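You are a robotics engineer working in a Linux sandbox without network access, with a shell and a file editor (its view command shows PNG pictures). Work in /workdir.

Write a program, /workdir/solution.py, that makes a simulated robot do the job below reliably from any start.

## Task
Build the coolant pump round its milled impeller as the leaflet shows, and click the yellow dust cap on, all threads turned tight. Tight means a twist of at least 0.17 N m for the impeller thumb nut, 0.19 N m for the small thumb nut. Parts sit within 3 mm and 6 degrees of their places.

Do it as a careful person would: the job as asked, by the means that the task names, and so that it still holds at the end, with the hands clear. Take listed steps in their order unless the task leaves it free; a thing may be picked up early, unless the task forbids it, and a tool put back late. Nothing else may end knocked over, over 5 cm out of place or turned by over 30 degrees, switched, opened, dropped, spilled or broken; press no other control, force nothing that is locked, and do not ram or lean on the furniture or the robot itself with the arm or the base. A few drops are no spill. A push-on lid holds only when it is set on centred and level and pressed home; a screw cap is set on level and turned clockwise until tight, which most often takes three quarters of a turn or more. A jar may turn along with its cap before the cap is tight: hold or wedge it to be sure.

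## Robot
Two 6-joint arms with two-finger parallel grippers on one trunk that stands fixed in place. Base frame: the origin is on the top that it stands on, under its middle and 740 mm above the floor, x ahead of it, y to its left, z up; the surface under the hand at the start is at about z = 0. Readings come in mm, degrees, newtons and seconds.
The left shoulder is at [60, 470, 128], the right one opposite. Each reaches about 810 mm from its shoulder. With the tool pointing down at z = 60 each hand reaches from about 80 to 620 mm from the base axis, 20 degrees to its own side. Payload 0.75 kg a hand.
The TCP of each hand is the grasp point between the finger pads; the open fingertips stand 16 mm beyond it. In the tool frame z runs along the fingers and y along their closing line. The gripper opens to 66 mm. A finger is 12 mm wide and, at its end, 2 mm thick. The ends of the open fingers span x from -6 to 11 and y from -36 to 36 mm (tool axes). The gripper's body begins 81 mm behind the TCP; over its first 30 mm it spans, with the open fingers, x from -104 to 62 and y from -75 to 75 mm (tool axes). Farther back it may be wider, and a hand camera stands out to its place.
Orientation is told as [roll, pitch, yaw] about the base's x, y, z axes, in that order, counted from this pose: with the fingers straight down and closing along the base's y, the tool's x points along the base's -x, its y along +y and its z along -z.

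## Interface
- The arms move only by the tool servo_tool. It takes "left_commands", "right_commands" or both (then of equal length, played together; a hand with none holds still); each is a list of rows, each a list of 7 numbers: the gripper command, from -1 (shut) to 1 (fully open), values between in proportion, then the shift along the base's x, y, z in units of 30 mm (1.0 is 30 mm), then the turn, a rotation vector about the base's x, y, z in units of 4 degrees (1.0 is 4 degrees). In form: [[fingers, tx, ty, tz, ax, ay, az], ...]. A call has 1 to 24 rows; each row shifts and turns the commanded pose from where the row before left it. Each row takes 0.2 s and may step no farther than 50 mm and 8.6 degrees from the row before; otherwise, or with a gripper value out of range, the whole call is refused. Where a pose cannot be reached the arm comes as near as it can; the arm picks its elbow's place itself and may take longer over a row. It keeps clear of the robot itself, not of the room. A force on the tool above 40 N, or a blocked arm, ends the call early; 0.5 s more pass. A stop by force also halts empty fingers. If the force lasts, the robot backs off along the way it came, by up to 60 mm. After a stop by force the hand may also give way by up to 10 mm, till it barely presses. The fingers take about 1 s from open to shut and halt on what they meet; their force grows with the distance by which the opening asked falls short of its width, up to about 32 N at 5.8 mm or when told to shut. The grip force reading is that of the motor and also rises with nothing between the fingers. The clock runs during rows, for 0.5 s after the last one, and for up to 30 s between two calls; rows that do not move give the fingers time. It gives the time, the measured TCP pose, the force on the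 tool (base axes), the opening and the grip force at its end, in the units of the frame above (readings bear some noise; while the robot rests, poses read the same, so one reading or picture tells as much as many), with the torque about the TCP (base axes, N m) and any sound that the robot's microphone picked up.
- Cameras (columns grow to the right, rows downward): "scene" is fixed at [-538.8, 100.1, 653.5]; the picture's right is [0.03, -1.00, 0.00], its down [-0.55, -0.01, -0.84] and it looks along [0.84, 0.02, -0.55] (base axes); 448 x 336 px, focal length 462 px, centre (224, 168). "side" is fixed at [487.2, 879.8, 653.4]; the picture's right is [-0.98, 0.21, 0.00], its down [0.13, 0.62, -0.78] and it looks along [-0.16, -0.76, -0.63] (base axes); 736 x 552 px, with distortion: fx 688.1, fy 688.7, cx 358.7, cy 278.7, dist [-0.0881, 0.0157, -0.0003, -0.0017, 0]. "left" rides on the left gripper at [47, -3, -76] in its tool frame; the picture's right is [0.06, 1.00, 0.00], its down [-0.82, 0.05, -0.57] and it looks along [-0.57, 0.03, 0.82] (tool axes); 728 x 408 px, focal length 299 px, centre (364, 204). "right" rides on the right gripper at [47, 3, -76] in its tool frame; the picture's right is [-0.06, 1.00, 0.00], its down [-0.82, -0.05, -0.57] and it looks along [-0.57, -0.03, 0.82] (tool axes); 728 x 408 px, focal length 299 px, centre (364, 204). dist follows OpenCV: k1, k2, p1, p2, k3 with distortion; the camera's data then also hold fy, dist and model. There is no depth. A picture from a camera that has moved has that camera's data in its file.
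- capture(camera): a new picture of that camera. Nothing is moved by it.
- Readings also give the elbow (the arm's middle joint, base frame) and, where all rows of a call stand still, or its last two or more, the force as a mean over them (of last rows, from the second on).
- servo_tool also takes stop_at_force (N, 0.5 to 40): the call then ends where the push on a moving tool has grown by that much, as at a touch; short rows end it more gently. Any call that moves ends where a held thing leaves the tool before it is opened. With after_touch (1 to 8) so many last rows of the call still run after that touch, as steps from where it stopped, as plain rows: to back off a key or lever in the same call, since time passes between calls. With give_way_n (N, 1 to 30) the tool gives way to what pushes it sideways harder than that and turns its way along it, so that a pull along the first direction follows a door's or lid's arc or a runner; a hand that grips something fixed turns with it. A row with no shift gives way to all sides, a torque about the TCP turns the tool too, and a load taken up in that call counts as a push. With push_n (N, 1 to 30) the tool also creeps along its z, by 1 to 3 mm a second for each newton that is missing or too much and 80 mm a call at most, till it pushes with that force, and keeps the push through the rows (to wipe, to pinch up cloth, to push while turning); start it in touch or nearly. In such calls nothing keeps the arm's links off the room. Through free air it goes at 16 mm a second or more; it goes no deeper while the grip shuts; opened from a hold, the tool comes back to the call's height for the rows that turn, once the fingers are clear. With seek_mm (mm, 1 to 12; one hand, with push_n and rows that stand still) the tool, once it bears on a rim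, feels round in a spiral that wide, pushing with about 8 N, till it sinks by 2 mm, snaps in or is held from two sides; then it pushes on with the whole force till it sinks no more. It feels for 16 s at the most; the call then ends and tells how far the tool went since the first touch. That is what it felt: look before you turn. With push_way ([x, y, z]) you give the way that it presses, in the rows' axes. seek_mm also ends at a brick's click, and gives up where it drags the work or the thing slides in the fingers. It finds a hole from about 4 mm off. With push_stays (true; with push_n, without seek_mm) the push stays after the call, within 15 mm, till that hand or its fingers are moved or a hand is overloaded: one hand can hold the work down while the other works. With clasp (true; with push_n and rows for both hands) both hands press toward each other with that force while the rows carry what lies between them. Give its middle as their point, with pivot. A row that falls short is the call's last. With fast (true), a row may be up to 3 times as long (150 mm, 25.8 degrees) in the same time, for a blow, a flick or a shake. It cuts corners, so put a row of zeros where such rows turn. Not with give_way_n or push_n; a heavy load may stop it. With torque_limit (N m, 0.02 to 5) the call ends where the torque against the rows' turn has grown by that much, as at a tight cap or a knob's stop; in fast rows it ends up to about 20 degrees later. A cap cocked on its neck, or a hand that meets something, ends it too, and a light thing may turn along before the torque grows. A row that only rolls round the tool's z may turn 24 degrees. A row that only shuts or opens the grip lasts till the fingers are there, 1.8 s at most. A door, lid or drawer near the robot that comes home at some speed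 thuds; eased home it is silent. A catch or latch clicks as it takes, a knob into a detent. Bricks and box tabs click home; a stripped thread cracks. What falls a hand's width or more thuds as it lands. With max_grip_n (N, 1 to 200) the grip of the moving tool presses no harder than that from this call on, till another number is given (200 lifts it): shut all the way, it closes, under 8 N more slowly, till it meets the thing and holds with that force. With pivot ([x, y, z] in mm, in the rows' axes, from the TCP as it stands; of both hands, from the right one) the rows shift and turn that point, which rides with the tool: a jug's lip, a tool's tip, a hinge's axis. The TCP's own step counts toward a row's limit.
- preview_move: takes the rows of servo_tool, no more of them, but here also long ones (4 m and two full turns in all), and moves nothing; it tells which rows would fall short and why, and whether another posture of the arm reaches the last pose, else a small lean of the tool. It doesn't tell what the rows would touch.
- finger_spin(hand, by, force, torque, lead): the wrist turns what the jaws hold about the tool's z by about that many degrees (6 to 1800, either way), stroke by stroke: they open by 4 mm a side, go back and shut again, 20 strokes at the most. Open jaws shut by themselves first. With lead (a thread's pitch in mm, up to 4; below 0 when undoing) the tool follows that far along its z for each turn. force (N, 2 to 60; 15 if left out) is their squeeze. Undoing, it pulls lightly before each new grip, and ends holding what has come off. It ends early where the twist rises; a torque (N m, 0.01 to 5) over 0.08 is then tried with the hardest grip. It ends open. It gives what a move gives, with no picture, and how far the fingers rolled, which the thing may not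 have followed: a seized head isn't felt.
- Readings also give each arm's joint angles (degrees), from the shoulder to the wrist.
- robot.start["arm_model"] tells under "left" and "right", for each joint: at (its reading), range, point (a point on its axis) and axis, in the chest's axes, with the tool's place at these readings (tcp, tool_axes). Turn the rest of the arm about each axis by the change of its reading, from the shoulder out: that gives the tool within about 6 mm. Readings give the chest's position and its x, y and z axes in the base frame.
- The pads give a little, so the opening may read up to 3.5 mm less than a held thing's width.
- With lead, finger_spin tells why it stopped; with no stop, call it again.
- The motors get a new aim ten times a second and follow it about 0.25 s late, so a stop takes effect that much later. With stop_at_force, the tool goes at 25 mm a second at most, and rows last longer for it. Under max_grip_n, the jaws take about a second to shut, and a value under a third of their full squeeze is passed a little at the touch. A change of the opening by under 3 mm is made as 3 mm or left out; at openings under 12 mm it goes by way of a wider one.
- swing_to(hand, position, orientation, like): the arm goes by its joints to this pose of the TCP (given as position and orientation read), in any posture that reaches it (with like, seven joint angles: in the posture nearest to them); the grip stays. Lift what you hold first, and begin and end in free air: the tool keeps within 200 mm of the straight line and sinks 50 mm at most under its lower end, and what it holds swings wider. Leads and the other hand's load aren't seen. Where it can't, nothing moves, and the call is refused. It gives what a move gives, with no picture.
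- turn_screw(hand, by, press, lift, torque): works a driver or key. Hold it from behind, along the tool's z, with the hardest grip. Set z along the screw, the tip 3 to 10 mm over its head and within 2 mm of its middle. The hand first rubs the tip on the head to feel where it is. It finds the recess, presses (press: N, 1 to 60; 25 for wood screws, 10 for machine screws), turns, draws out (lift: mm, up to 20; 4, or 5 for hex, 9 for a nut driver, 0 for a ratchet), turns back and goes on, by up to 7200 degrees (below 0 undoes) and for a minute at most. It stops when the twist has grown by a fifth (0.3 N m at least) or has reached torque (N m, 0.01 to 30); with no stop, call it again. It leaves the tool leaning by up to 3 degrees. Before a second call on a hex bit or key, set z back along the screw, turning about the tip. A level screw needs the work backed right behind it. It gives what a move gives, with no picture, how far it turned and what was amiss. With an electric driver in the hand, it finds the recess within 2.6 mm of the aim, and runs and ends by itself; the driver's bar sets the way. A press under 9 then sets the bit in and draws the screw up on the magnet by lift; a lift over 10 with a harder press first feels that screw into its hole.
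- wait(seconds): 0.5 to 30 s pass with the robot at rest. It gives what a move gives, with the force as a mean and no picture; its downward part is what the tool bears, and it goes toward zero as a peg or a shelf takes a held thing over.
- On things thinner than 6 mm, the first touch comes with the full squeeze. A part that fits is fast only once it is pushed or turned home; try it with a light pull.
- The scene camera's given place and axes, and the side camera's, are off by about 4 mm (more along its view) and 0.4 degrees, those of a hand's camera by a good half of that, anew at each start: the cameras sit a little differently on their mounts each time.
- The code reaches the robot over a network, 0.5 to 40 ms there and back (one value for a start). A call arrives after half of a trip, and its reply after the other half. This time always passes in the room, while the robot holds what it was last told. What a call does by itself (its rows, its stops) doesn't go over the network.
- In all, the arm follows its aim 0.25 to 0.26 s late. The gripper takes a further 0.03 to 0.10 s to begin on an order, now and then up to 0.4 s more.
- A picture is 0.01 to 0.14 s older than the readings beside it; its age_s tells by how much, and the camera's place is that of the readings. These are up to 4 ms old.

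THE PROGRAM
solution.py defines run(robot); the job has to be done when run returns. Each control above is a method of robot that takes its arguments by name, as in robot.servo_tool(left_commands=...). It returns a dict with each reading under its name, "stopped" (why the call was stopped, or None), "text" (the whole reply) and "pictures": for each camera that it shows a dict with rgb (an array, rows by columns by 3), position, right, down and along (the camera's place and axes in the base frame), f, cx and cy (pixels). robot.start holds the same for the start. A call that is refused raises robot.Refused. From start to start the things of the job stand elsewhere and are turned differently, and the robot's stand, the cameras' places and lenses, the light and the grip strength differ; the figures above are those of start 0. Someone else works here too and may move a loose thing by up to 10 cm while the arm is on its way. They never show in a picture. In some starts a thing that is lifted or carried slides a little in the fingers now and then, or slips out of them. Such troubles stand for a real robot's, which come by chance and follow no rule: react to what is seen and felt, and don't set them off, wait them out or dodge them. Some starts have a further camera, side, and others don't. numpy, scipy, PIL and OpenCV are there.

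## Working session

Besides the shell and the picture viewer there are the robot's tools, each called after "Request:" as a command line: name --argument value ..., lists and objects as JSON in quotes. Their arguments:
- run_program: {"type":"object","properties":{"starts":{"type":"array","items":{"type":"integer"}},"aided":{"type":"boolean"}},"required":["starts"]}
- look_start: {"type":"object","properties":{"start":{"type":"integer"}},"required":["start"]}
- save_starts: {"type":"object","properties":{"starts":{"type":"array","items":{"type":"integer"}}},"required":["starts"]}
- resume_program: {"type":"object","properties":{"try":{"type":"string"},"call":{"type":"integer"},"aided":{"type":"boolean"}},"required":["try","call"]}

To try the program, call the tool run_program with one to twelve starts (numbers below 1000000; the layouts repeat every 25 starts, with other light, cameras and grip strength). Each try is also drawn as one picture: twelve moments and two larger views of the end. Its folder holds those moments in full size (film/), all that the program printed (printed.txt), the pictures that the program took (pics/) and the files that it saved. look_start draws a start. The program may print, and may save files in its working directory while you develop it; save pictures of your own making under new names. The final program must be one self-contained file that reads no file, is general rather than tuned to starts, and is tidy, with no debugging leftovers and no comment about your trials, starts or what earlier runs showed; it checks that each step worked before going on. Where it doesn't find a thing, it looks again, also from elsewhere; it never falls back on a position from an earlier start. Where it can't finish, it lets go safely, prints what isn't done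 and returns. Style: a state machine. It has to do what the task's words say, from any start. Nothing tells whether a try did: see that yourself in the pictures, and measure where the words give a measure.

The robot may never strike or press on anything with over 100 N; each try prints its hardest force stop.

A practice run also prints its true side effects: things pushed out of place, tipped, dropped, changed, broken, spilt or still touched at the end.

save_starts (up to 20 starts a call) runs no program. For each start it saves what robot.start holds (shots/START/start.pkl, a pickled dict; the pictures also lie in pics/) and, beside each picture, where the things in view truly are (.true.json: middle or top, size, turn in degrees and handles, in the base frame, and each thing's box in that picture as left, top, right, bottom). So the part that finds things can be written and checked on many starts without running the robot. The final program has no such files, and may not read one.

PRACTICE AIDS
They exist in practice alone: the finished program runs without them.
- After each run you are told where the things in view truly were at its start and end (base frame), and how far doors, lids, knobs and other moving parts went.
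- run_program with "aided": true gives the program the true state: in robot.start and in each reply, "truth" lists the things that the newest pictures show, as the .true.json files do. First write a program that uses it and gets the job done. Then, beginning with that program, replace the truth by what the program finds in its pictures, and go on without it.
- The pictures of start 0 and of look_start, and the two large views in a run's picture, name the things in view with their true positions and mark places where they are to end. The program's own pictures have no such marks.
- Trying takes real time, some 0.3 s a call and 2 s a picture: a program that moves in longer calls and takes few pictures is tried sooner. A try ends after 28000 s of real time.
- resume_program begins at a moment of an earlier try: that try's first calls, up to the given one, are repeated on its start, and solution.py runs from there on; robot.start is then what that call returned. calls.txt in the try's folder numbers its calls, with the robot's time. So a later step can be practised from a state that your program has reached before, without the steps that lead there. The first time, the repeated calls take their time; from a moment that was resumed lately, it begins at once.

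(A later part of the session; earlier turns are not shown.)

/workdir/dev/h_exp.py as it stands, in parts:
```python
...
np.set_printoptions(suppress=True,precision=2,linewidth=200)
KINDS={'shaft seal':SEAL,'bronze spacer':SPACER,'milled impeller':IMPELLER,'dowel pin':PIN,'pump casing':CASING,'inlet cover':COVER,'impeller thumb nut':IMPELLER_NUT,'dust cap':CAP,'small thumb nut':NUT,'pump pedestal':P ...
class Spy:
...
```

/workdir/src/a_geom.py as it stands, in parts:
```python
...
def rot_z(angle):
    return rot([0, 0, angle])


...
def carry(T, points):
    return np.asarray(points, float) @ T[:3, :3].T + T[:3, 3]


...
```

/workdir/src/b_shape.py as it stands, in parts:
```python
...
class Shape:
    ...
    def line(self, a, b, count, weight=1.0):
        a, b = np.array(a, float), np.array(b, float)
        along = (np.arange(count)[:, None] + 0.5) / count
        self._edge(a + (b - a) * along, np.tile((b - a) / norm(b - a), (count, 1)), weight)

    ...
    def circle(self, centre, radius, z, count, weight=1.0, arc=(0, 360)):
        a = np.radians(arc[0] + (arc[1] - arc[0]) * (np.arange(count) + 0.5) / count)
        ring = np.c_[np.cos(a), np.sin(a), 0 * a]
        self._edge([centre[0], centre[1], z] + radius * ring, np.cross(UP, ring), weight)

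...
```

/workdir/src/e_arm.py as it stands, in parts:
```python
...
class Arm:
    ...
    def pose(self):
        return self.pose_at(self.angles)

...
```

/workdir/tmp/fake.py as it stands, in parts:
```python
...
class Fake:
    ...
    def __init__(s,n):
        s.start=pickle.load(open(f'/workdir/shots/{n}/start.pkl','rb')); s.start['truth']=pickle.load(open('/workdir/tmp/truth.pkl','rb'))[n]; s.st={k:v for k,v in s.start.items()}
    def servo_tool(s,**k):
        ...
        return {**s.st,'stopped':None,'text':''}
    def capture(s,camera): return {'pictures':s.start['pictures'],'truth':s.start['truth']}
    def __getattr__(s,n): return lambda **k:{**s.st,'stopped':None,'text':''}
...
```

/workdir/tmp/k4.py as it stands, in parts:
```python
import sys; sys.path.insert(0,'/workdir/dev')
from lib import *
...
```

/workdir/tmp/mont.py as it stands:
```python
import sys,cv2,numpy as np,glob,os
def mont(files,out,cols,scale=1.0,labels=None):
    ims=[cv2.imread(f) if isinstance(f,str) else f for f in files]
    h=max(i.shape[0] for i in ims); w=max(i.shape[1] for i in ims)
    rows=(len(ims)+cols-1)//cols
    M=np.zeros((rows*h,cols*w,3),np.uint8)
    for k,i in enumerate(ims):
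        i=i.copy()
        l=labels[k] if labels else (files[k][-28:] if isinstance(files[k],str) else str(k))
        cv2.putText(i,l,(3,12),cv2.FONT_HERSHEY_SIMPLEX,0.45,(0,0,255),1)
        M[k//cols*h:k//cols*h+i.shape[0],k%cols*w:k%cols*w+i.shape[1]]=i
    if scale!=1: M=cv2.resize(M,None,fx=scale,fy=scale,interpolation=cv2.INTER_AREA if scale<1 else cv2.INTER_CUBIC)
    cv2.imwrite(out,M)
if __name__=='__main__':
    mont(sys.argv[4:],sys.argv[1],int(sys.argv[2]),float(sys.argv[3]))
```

View /workdir/tmp/a.png

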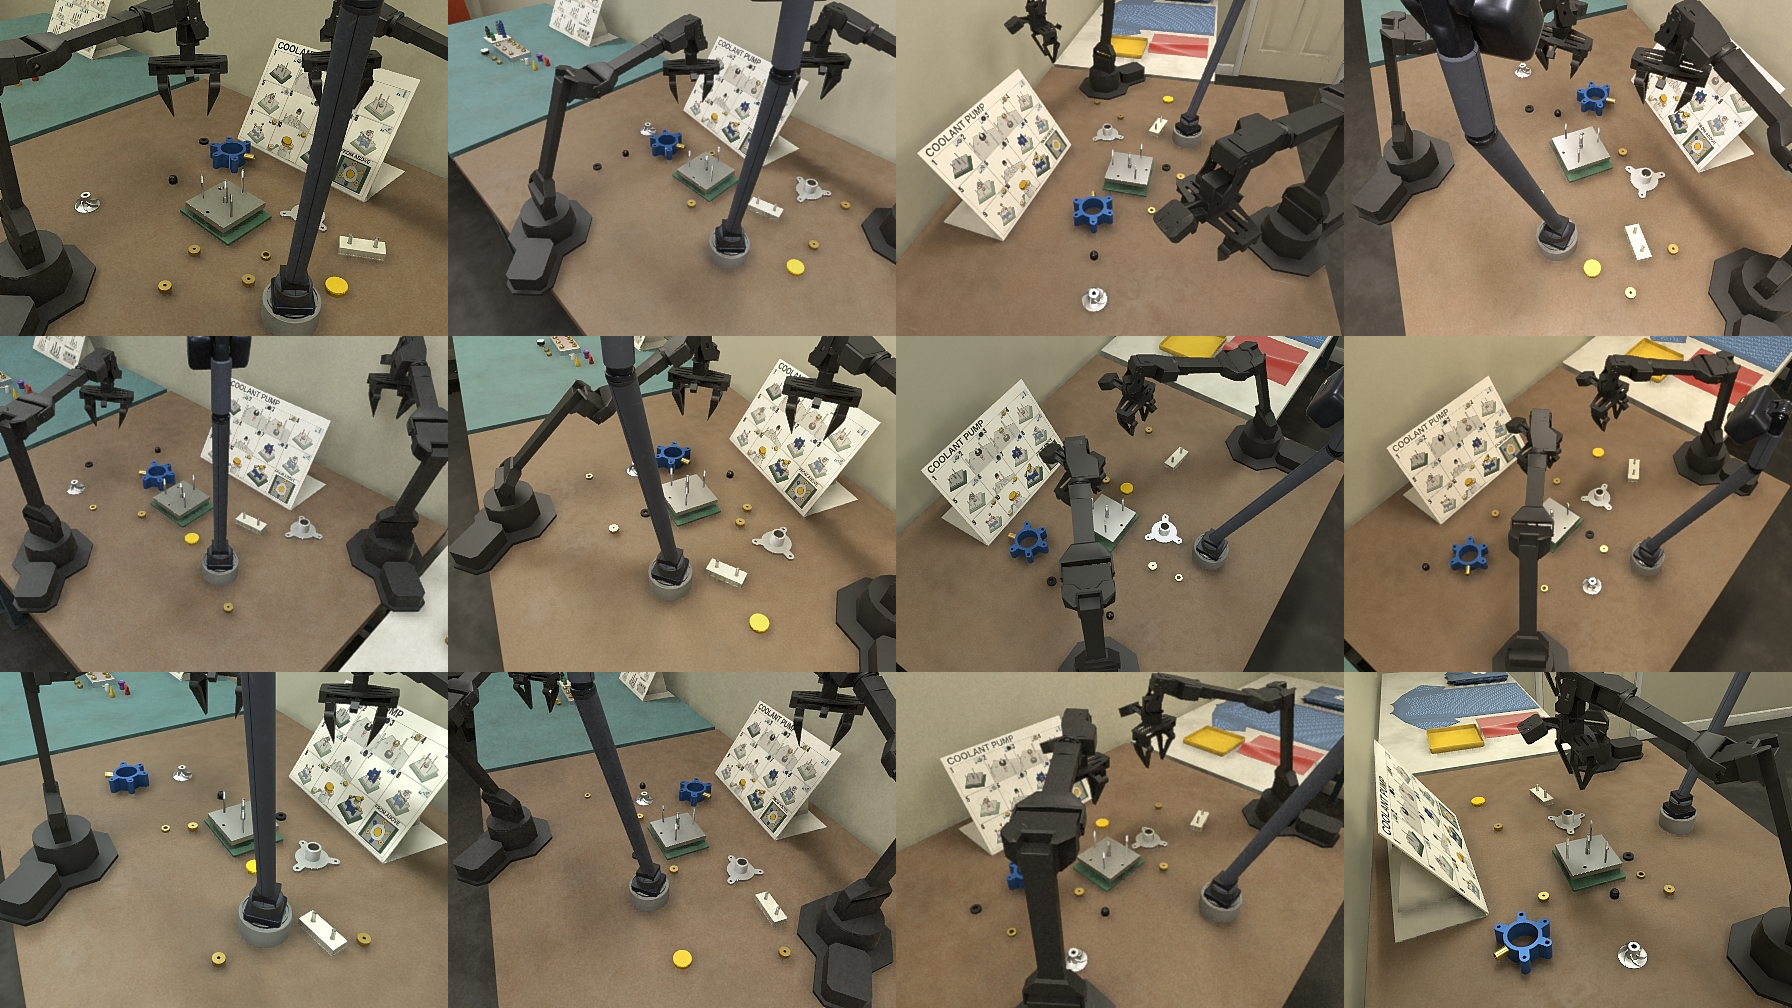

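```bash
cd /workdir; python3 - <<'EOF'
import sys; sys.path.insert(0,'/workdir/dev')
from lib import *
ims=[]
for n,h in ((0,'left'),(3,'right'),(7,'left'),(9,'right'),(15,'left'),(16,'right'),(21,'right'),(24,'left')):
    s=pickle.load(open(f'/workdir/shots/{n}/start.pkl','rb')); ims.append(s['pictures'][h]['rgb'][:,:,::-1])
cv2.imwrite('/workdir/tmp/a.png',np.vstack([np.hstack(ims[i:i+2]) for i in (0,2,4,6)]))
T=pickle.load(open('/workdir/tmp/truth.pkl','rb'))
M=np.full((1000,1000,3),255,np.uint8); col={'shaft seal':(0,0,0),'bronze spacer':(0,100,180),'milled impeller':(150,150,150),'pump casing':(255,0,0),'inlet cover':(200,200,0),'impeller thumb nut':(120,0,120),'dust cap':(0,220,255),'small thumb nut':(0,160,0),'dowel holder':(0,0,255)}
P=lambda x,y:(int(550-y),int(750-x))
for n in range(25):
    for t in T[n]:
        if t['name'] in col: cv2.circle(M,P(*t['centre'][:2]),5,col[t['name']],-1)
        if t['name']=='leaflet':
            U=pose([*t['centre'][:2],0],rot_z(t['yaw'])); a,b=carry(U,[[-212,-96,0],[212,-96,0]]); cv2.line(M,P(*a[:2]),P(*b[:2]),(200,200,200))
for y in(470,-470): cv2.circle(M,P(60,y),66,(0,0,0)); cv2.circle(M,P(60,y),550,(0,0,0))
cv2.circle(M,P(0,0),45,(0,0,0))
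for i,(k,c) in enumerate(col.items()): cv2.putText(M,k,(10,20+18*i),0,.5,c,1)
cv2.imwrite('/workdir/tmp/b.png',M)
EOF
```

```text
(no output)
```

View /workdir/tmp/a.png

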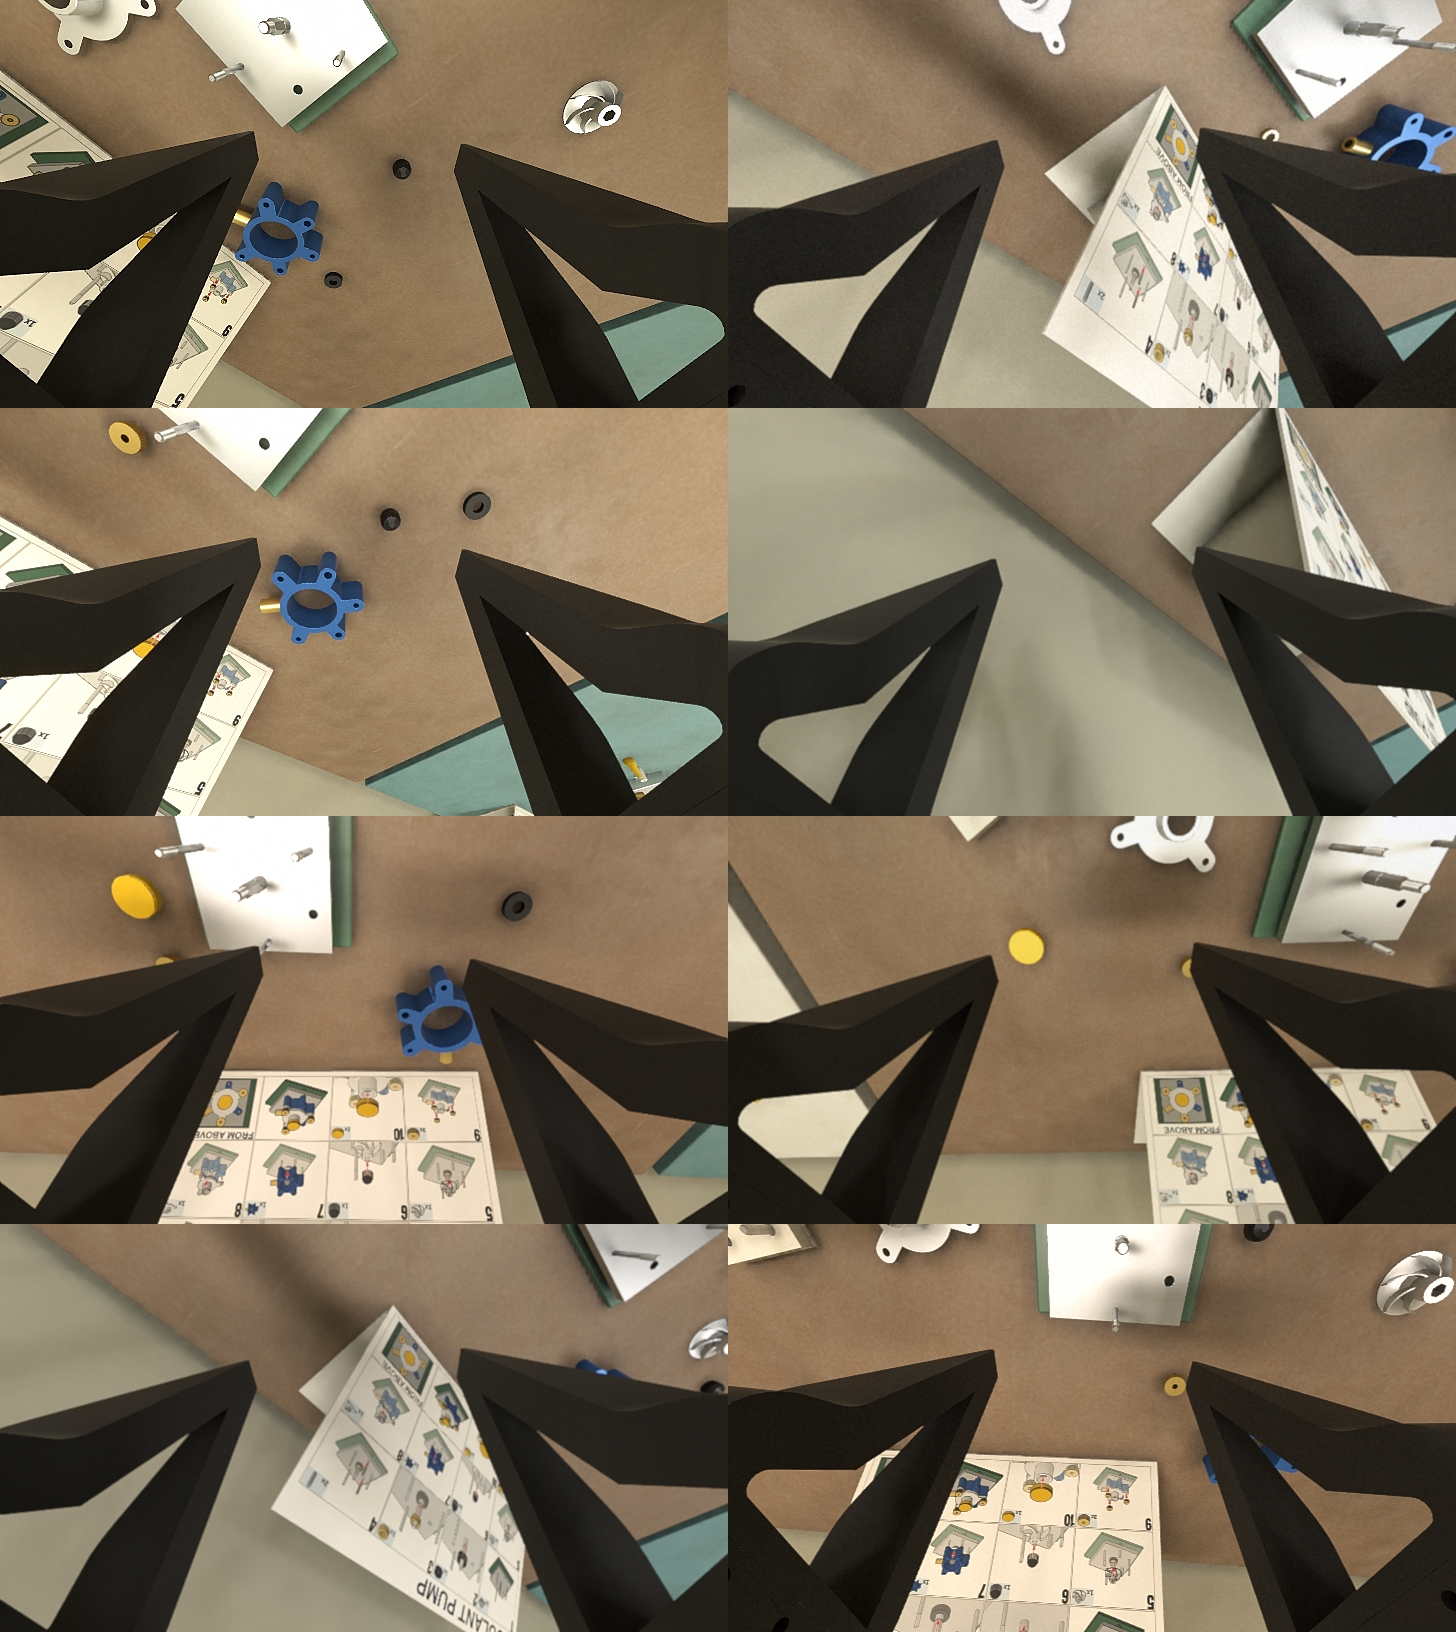

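View /workdir/tmp/b.png

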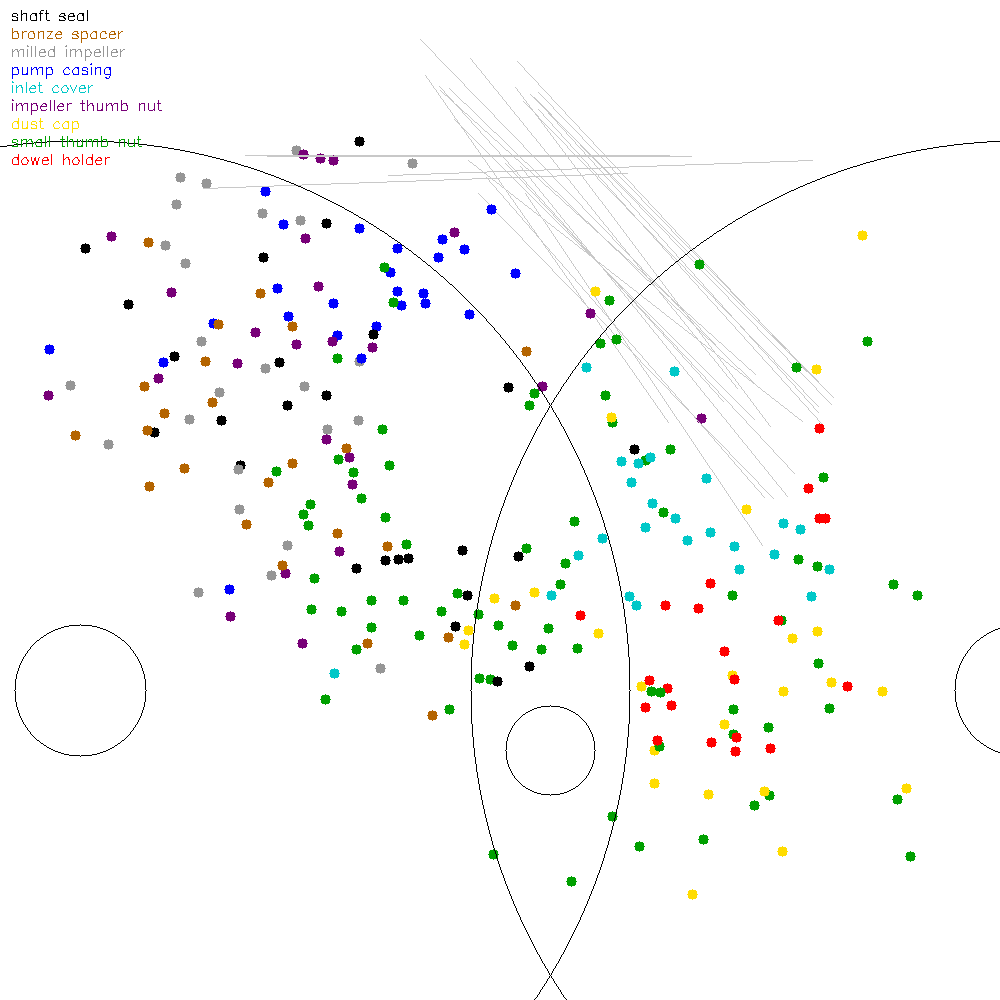

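```bash
cd /workdir; ls shots/0 shots/0/pics; python3 - <<'EOF'
import sys; sys.path.insert(0,'/workdir/dev')
from lib import *
V=pickle.load(open('/workdir/tmp/allviews.pkl','rb')); v=V[0]; print(v[0],list(v[1])[:30],list(v[2]),v[3],v[4],v[5][:2])
print([ (x[0],np.round(x[3][:3,3])) for x in V[::6]])
print(json.load(open(sorted(glob.glob('/workdir/shots/0/pics/*left*.true.json'))[0])))
EOF
grep -l allviews tmp/*.py
```

```text
shots/0:
pics
start.pkl

shots/0/pics:
000_left.json
000_left.png
000_left.true.json
000_right.json
000_right.png
000_right.true.json
000_scene.json
000_scene.png
000_scene.true.json
000_side.json
000_side.png
000_side.true.json
004_start0 ['left'] ['stopped', 'text', 'time', 'left_position', 'left_orientation', 'left_ft_force', 'left_wrist_torque', 'left_width', 'left_grasp_force', 'left_joint angles', 'left_elbow', 'right_position', 'right_orientation', 'right_ft_force', 'right_wrist_torque', 'right_width', 'right_grasp_force', 'right_joint angles', 'right_elbow', "left joints allow a turn about the tool's z of", 'chest position', 'chest axes', 'truth', 'cmd', 'rows', 'hand'] [[ -0.16   0.83   0.54 252.43]
 [  0.99   0.15   0.07 122.74]
 [ -0.02   0.54  -0.84 233.39]
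 [  0.     0.     0.     1.  ]] [[  0.06  -0.82  -0.57  46.39]
 [  1.     0.05   0.04  -0.91]
 [ -0.    -0.58   0.82 -74.44]
 [  0.     0.     0.     1.  ]] [{'name': 'shaft seal', 'centre': [609.0, 191.0, 5.0], 'size': [28.0, 28.0, 9.0], 'yaw': 0.0, 'tilt': 0, 'foot_top_z': [0.0, 9.0]}, {'name': 'bronze spacer', 'centre': [145.0, 35.0, 5.0], 'size': [21.0, 21.0, 9.0], 'yaw': -26.0, 'tilt': 0, 'foot_top_z': [0.0, 9.0]}]
[('004_start0', array([252., 123., 233.])), ('004_start0', array([252., 163., 209.])), ('004_start0', array([324., 220., 184.])), ('004_start0', array([511., 321.,  39.])), ('004_start0', array([208., 559.,  79.])), ('004_start0', array([ 58., 155.,  52.])), ('004_start0', array([ 113., -263.,  120.])), ('006_start0', array([230.,  52., 235.])), ('006_start0', array([274., -33., 232.])), ('006_start0', array([312.,  40., 217.])), ('006_start0', array([381.,  35., 220.])), ('006_start0', array([187.,  11., 263.])), ('006_start4', array([216.,  70., 232.])), ('006_start4', array([172., 151., 219.])), ('006_start4', array([330., 128., 244.])), ('006_start4', array([189.,  31., 244.])), ('006_start4', array([186., -19., 288.])), ('006_start4', array([240.,  -1., 241.])), ('006_start14', array([193.,  78., 260.])), ('006_start14', array([202.,  82., 265.])), ('006_start14', array([172., -27., 231.])), ('006_start14', array([436., -43., 178.])), ('006_start14', array([305.,  -9., 302.]))]
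{'time_s': 0.0, 'things': [{'name': 'shaft seal', 'centre': [609.0, 191.0, 5.0], 'size': [28.0, 28.0, 9.0], 'yaw': 0.0, 'tilt': 0, 'foot_top_z': [0.0, 9.0], 'box': [324, 272, 343, 289]}, {'name': 'bronze spacer', 'centre': [145.0, 35.0, 5.0], 'size': [21.0, 21.0, 9.0], 'yaw': -26.0, 'tilt': 0, 'foot_top_z': [0.0, 9.0]}, {'name': 'milled impeller', 'centre': [306.0, 442.0, 16.0], 'size': [56.0, 56.0, 31.0], 'yaw': -29.0, 'tilt': 0, 'foot_top_z': [0.0, 31.0], 'box': [562, 80, 624, 135]}, {'name': 'dowel pin', 'centre': [172.0, -135.0, 24.0], 'size': [8.0, 8.0, 40.0], 'yaw': -101.0, 'tilt': 0, 'foot_top_z': [4.0, 44.0]}, {'name': 'dowel pin', 'centre': [162.0, -184.0, 24.0], 'size': [8.0, 8.0, 40.0], 'yaw': -101.0, 'tilt': 0, 'foot_top_z': [4.0, 44.0]}, {'name': 'pump casing', 'centre': [511.0, 108.0, 20.0], 'size': [115.0, 124.0, 40.0], 'yaw': -141.0, 'tilt': 0, 'foot_top_z': [0.0, 40.0], 'box': [232, 182, 323, 275]}, {'name': 'inlet cover', 'centre': [289.0, -71.0, 19.0], 'size': [111.0, 100.0, 38.0], 'yaw': -121.0, 'tilt': 0, 'foot_top_z': [0.0, 38.0], 'box': [38, 0, 161, 55]}, {'name': 'impeller thumb nut', 'centre': [406.0, 254.0, 11.0], 'size': [22.0, 22.0, 21.0], 'yaw': -31.0, 'tilt': 0, 'foot_top_z': [0.0, 21.0], 'box': [392, 159, 412, 180]}, {'name': 'dust cap', 'centre': [64.0, -91.0, 7.0], 'size': [41.0, 41.0, 13.0], 'yaw': 64.0, 'tilt': 0, 'foot_top_z': [0.0, 13.0]}, {'name': 'small thumb nut', 'centre': [72.0, 71.0, 8.0], 'size': [25.0, 25.0, 16.0], 'yaw': 156.0, 'tilt': 0, 'foot_top_z': [0.0, 16.0]}, {'name': 'small thumb nut', 'centre': [150.0, 179.0, 8.0], 'size': [25.0, 25.0, 16.0], 'yaw': -86.0, 'tilt': 0, 'foot_top_z': [0.0, 16.0]}, {'name': 'small thumb nut', 'centre': [51.0, 225.0, 8.0], 'size': [25.0, 25.0, 16.0], 'yaw': 68.0, 'tilt': 0, 'foot_top_z':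 [0.0, 16.0]}, {'name': 'pump pedestal', 'centre': [276.0, 120.0, 51.0], 'size': [160.0, 136.0, 101.0], 'yaw': -135.0, 'tilt': 0, 'foot_top_z': [0.0, 101.0], 'box': [175, 0, 399, 133]}, {'name': 'leaflet', 'centre': [548.0, -122.0, 133.0], 'size': [420.0, 193.0, 265.0], 'yaw': -135.0, 'tilt': 0, 'foot_top_z': [0.0, 265.0], 'box': [0, 69, 271, 408]}, {'name': 'dowel holder', 'centre': [167.0, -160.0, 10.0], 'size': [90.0, 36.0, 20.0], 'yaw': -101.0, 'tilt': 0, 'foot_top_z': [0.0, 20.0]}]}
tmp/t8.py
tmp/t9.py
tmp/v2.py
```

```bash
cd /workdir; cat > tmp/c1.py <<'EOF'
import sys; sys.path.insert(0,'/workdir/dev')
from lib import *
from collections import defaultdict
def logs(rgb):
    g=np.log(cv2.GaussianBlur(rgb.astype(np.float32),(0,0),.7)+12)
    return np.dstack([g.mean(2),g[...,0]-g[...,1],g[...,2]-g[...,1]])
D=defaultdict(list)
for n in range(25):
    s=pickle.load(open(f'/workdir/shots/{n}/start.pkl','rb'))
    for cam,d in s['pictures'].items():
        c=logs(d['rgb']); m=(c[...,1]>.1)&(c[...,1]<.45)&(c[...,2]<-.08)&(c[...,2]>-.55)&(c[...,0]>4.1); t=np.median(c[m],0)
        D['table '+cam].append(np.r_[t,np.percentile(c[m][:,1],[3,97])-t[1],np.percentile(c[m][:,2],[3,97])-t[2]])
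        if cam in('scene','side'): continue
        for th in json.load(open(f'/workdir/shots/{n}/pics/000_{cam}.true.json'))['things']:
            if 'box' not in th: continue
            l,u,r,b=th['box']
            if min(r-l,b-u)<10 or l==0 or u==0 or r>=728: continue
            w,h=(r-l)//5,(b-u)//5; P=(c[u+h:b-h,l+w:r-w]-t).reshape(-1,3)
            D[th['name']].append(np.r_[np.percentile(P[:,0],[15,50,85]),np.percentile(P[:,1],[15,50,85]),np.percentile(P[:,2],[15,50,85])])
for k,v in D.items():
    v=np.array(v); print(k,len(v)); print('   min',v.min(0),'\n   med',np.median(v,0),'\n   max',v.max(0))
EOF
python3 tmp/c1.py
```

```text
table scene 25
   min [ 4.64  0.11 -0.28 -0.1   0.02 -0.05  0.02] 
   med [ 4.85  0.15 -0.23 -0.03  0.02 -0.04  0.04] 
   max [ 5.02  0.21 -0.18 -0.01  0.04 -0.03  0.1 ]
table right 25
   min [ 4.7   0.11 -0.29 -0.1   0.02 -0.06  0.02] 
   med [ 4.84  0.16 -0.24 -0.04  0.03 -0.05  0.04] 
   max [ 5.02  0.2  -0.17 -0.01  0.04 -0.03  0.1 ]
shaft seal 20
   min [-1.67 -0.8  -0.72 -0.15 -0.14 -0.1   0.07  0.15  0.17] 
   med [-1.2  -0.62 -0.53 -0.14 -0.12 -0.07  0.1   0.16  0.18] 
   max [-0.46 -0.4  -0.29 -0.13 -0.11 -0.04  0.14  0.18  0.2 ]
pump casing 32
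   min [-1.28 -1.14 -0.91 -0.62 -0.56 -0.4   0.04  0.09  0.11] 
   med [-0.98 -0.73 -0.13 -0.57 -0.43 -0.09  0.1   0.54  0.61] 
   max [-0.71 -0.35  0.44 -0.13 -0.1  -0.02  0.47  0.61  0.65]
leaflet 25
   min [-1.35 -1.1  -0.02 -0.2  -0.18 -0.14 -0.    0.03  0.12] 
   med [-1.09  0.32  0.62 -0.14 -0.12 -0.09  0.07  0.13  0.14] 
   max [ 0.27  0.67  0.7  -0.12 -0.1  -0.05  0.12  0.15  0.24]
table left 25
   min [ 4.73  0.11 -0.28 -0.05  0.02 -0.05  0.02] 
   med [ 4.89  0.16 -0.24 -0.03  0.03 -0.04  0.04] 
   max [ 5.12  0.21 -0.16 -0.01  0.04 -0.03  0.06]
milled impeller 19
   min [-1.33 -0.21  0.44 -0.19 -0.15 -0.13  0.08  0.15  0.17] 
   med [-0.18  0.19  0.63 -0.15 -0.15 -0.12  0.12  0.17  0.21] 
   max [ 0.18  0.4   0.75 -0.13 -0.12 -0.09  0.16  0.22  0.26]
impeller thumb nut 20
   min [-1.72 -1.31 -1.03 -0.17 -0.14 -0.09 -0.01  0.05  0.14] 
   med [-1.39 -1.04 -0.54 -0.14 -0.11 -0.04  0.09  0.17  0.21] 
   max [-1.06 -0.79 -0.32 -0.08 -0.04  0.01  0.11  0.19  0.22]
table side 25
   min [ 4.75  0.11 -0.3  -0.05  0.02 -0.04  0.02] 
   med [ 4.86  0.15 -0.24 -0.03  0.02 -0.03  0.04] 
   max [ 5.06  0.2  -0.18 -0.01  0.03 -0.03  0.05]
bronze spacer 14
   min [-1.09 -0.85  0.13 -0.17 -0.11 -0.01 -0.7  -0.25 -0.11] 
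   med [-0.83 -0.08  0.53 -0.12 -0.06  0.05 -0.37 -0.09  0.07] 
   max [-0.51  0.29  0.72 -0.02 -0.01  0.12 -0.15  0.09  0.2 ]
small thumb nut 25
   min [-0.8  -0.42  0.05 -0.17 -0.15 -0.11 -0.53 -0.38 -0.34] 
   med [-0.23  0.21  0.24 -0.02 -0.01  0.03 -0.39 -0.32 -0.28] 
   max [ 0.34  0.62  0.63  0.    0.02  0.14 -0.14  0.18  0.21]
inlet cover 3
   min [-0.36  0.37  0.51 -0.15 -0.15 -0.07  0.06  0.14  0.17] 
   med [-0.24  0.45  0.59 -0.14 -0.14 -0.05  0.06  0.17  0.19] 
   max [-0.15  0.59  0.63 -0.14 -0.14 -0.02  0.09  0.19  0.21]
dust cap 5
   min [-0.1   0.02  0.11 -0.07 -0.06 -0.06 -1.24 -1.12 -1.1 ] 
   med [ 0.11  0.13  0.15 -0.    0.    0.01 -1.1  -1.06 -0.99] 
   max [ 0.36  0.37  0.38  0.03  0.04  0.05 -0.63 -0.6  -0.58]
dowel holder 1
   min [ 0.19  0.57  0.62 -0.13 -0.13 -0.12  0.08  0.1   0.11] 
   med [ 0.19  0.57  0.62 -0.13 -0.13 -0.12  0.08  0.1   0.11] 
   max [ 0.19  0.57  0.62 -0.13 -0.13 -0.12  0.08  0.1   0.11]
```

```bash
cd /workdir; ls; wc -l src/* dev/*; cat src/a_geom.py src/b_shape.py
```

```text
dev
pics
runs
shots
solution.py
src
start0
tmp
   82 src/a_geom.py
  110 src/b_shape.py
  189 src/c_parts.py
  161 src/d_vision.py
  305 src/e_arm.py
   60 src/f_room.py
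   63 dev/base.py
    3 dev/build.sh
   28 dev/h_exp.py
   43 dev/lib.py
  109 dev/shapes.py
    1 dev/x_cfg.py
   25 dev/x_fric.py
   24 dev/x_fric2.py
   35 dev/x_id.py
  116 dev/x_lab.py
   21 dev/x_one.py
   26 dev/x_spin.py
   58 dev/x_two.py
 1459 total
"""Builds the coolant pump with two soft arms, guided by the hand cameras.

Lengths are in mm, angles in degrees, poses are 4 x 4 matrices.
"""
import itertools

import cv2
import numpy as np
from scipy.spatial.transform import Rotation

# ------------------------------------------------------------------ geometry

DOWN = np.diag([-1.0, 1.0, -1.0])      # tool axes at roll = pitch = yaw = 0
UP = np.array([0.0, 0.0, 1.0])
norm = np.linalg.norm


def rot(vector):
    return cv2.Rodrigues(np.radians(np.asarray(vector, float)))[0]


def rot_z(angle):
    return rot([0, 0, angle])


def rotvec(matrix):
    return Rotation.from_matrix(matrix).as_rotvec(degrees=True)


def pose(position=(0, 0, 0), axes=None):
    result = np.eye(4)
    result[:3, 3] = position
    if axes is not None:
        result[:3, :3] = axes
    return result


def inverse(T):
    return pose(-T[:3, :3].T @ T[:3, 3], T[:3, :3].T)


def carry(T, points):
    return np.asarray(points, float) @ T[:3, :3].T + T[:3, 3]


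def nudge(T, step):
    """T moved by a shift and a turn that are given in its own axes."""
    return T @ pose(step[:3], rot(step[3:6]))


def step_between(A, B):
    D = inverse(A) @ B
    return np.r_[D[:3, 3], rotvec(D[:3, :3])]


def shifted(T, shift):
    return pose(T[:3, 3] + np.asarray(shift, float), T[:3, :3])


def polar(radius, angle, z=0.0):
    a = np.radians(angle)
    return np.array([radius * np.cos(a), radius * np.sin(a), z])


def bearing(vector):
    return float(np.degrees(np.arctan2(vector[1], vector[0])))


def wrap(angle, period=360.0):
    return (angle + period / 2) % period - period / 2


def tilt_of(T):
    return float(np.degrees(np.arccos(np.clip(T[2, 2], -1, 1))))


def righting(axis):
    """The least turn that makes an axis point straight up."""
    normal = np.cross(axis, UP)
    return rot(normal / max(norm(normal), 1e-9) * np.degrees(np.arctan2(norm(normal), axis[2])))


# -------------------------------------------------------------------- shapes

class Shape:
    """The edges that a part shows, and the solids that hide them. z is up, z = 0 its foot."""

    def __init__(self):
        self.points = np.zeros((0, 3))
        self.tangents = np.zeros((0, 3))
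        self.weights = np.zeros(0)
        self.walls = np.zeros((0, 6))       # x, y, z, radius, side, weight of a round wall's outline
        self.cylinders = []                 # x, y, outer radius, bore radius, foot, top
        self.boxes = []                     # x, y, turn, half length, half width, foot, top

    def _edge(self, points, tangents, weight):
        self.points = np.vstack([self.points, points])
        self.tangents = np.vstack([self.tangents, tangents])
        self.weights = np.r_[self.weights, np.full(len(points), weight)]

    def line(self, a, b, count, weight=1.0):
        a, b = np.array(a, float), np.array(b, float)
        along = (np.arange(count)[:, None] + 0.5) / count
        self._edge(a + (b - a) * along, np.tile((b - a) / norm(b - a), (count, 1)), weight)

    def outline(self, corners, count, weight=1.0):
        for a, b in zip(corners, corners[1:] + corners[:1]):
            self.line(a, b, count, weight)

    def circle(self, centre, radius, z, count, weight=1.0, arc=(0, 360)):
        a = np.radians(arc[0] + (arc[1] - arc[0]) * (np.arange(count) + 0.5) / count)
        ring = np.c_[np.cos(a), np.sin(a), 0 * a]
        self._edge([centre[0], centre[1], z] + radius * ring, np.cross(UP, ring), weight)

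    def wall(self, centre, radius, foot, top, count, weight=1.0, bore=0.0):
        heights = foot + (top - foot) * (np.arange(count) + 0.5) / max(count, 1)
        rows = [[centre[0], centre[1], z, radius, side, weight] for z in heights for side in (-1, 1)]
        self.walls = np.vstack([self.walls, *rows])
        self.cylinders.append((centre[0], centre[1], radius, bore, foot, top))

    def box(self, centre, turn, half_length, half_width, foot, top):
        self.boxes.append((centre[0], centre[1], turn, half_length, half_width, foot, top))

    def joined(self, other, turn=0.0, lift=0.0, at=(0, 0), weight=1.0):
        """This shape with another one standing on it."""
        T = pose([at[0], at[1], lift], rot_z(turn))
        both = Shape()
        both.points = np.vstack([self.points, carry(T, other.points)])
        both.tangents = np.vstack([self.tangents, other.tangents @ T[:3, :3].T])
        both.weights = np.r_[self.weights, other.weights * weight]
        walls = np.c_[carry(T, other.walls[:, :3]), other.walls[:, 3:] * [1, 1, weight]]
        both.walls = np.vstack([self.walls, walls])
        both.cylinders = self.cylinders + [(*carry(T, [x, y, 0])[:2], r, bore, z0 + lift, z1 + lift)
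                                           for x, y, r, bore, z0, z1 in other.cylinders]
        both.boxes = self.boxes + [(*carry(T, [x, y, 0])[:2], a + turn, hx, hy, z0 + lift, z1 + lift)
                                   for x, y, a, hx, hy, z0, z1 in other.boxes]
        return both

    def edges(self, eye):
        """Points, tangents and weights of all edges, with the outlines as seen from eye."""
        centre, radius, side = self.walls[:, :3], self.walls[:, 3], self.walls[:, 4]
        offset = eye[:2] - centre[:, :2]
        distance = np.maximum(norm(offset, axis=1), 1e-6)
        a = np.arctan2(offset[:, 1], offset[:, 0]) + side * np.arccos(np.minimum(radius / distance, 1))
        rim = centre + radius[:, None] * np.c_[np.cos(a), np.sin(a), 0 * a]
        return (np.vstack([self.points, rim]), np.vstack([self.tangents, np.tile(UP, (len(rim), 1))]),
                np.r_[self.weights, self.walls[:, 5] * (distance > 1.5 * radius)])

    def hides(self, points, eye, margin=-0.25):
        """Which points lie behind a solid, grown by margin, as seen from eye."""
        ray = eye - points
        ray[np.abs(ray) < 1e-9] = 1e-9
        hidden = np.zeros(len(points), bool)

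        def span(start, slope, low, high):
            a, b = (low - margin - start) / slope, (high + margin - start) / slope
            return np.maximum(np.minimum(a, b), 0), np.minimum(np.maximum(a, b), 1)

        flat = ray[:, :2]
        for x, y, radius, bore, foot, top in self.cylinders:
            t0, t1 = span(points[:, 2], ray[:, 2], foot, top)
            start = points[:, :2] - (x, y)
            nearest = np.clip(-(start * flat).sum(1) / (flat * flat).sum(1), t0, t1)
            r0, r1, least = (norm(start + flat * t[:, None], axis=1) for t in (t0, t1, nearest))
            hidden |= (t1 > t0) & (least < radius + margin) & (np.maximum(r0, r1) > bore - margin)
        for x, y, turn, half_length, half_width, foot, top in self.boxes:
            axes = rot_z(turn)
            start, slope = (points - (x, y, 0)) @ axes, ray @ axes + 1e-12
            spans = [span(start[:, i], slope[:, i], low, high) for i, (low, high) in
                     enumerate([(-half_length, half_length), (-half_width, half_width), (foot, top)])]
            hidden |= np.min([s[1] for s in spans], 0) > np.max([s[0] for s in spans], 0)
        return hidden

    def gap(self, points):
        """How far each point lies from the nearest solid."""
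        x, y, z = np.moveaxis(points, -1, 0)
        least = np.full(x.shape, 1e4)

        def outside(*beyond):
            return np.sqrt(sum(np.maximum(d, 0) ** 2 for d in beyond)) + np.minimum(np.max(beyond, 0), 0)

        for cx, cy, radius, bore, foot, top in self.cylinders:
            r = np.hypot(x - cx, y - cy)
            across = np.maximum(r - radius, bore - r) if bore else r - radius
            least = np.minimum(least, outside(across, np.maximum(foot - z, z - top)))
        for cx, cy, turn, half_length, half_width, foot, top in self.boxes:
            c, s, _ = polar(1, turn)
            u, v = c * (x - cx) + s * (y - cy), c * (y - cy) - s * (x - cx)
            least = np.minimum(least, outside(abs(u) - half_length, abs(v) - half_width, np.maximum(foot - z, z - top)))
        return least
```

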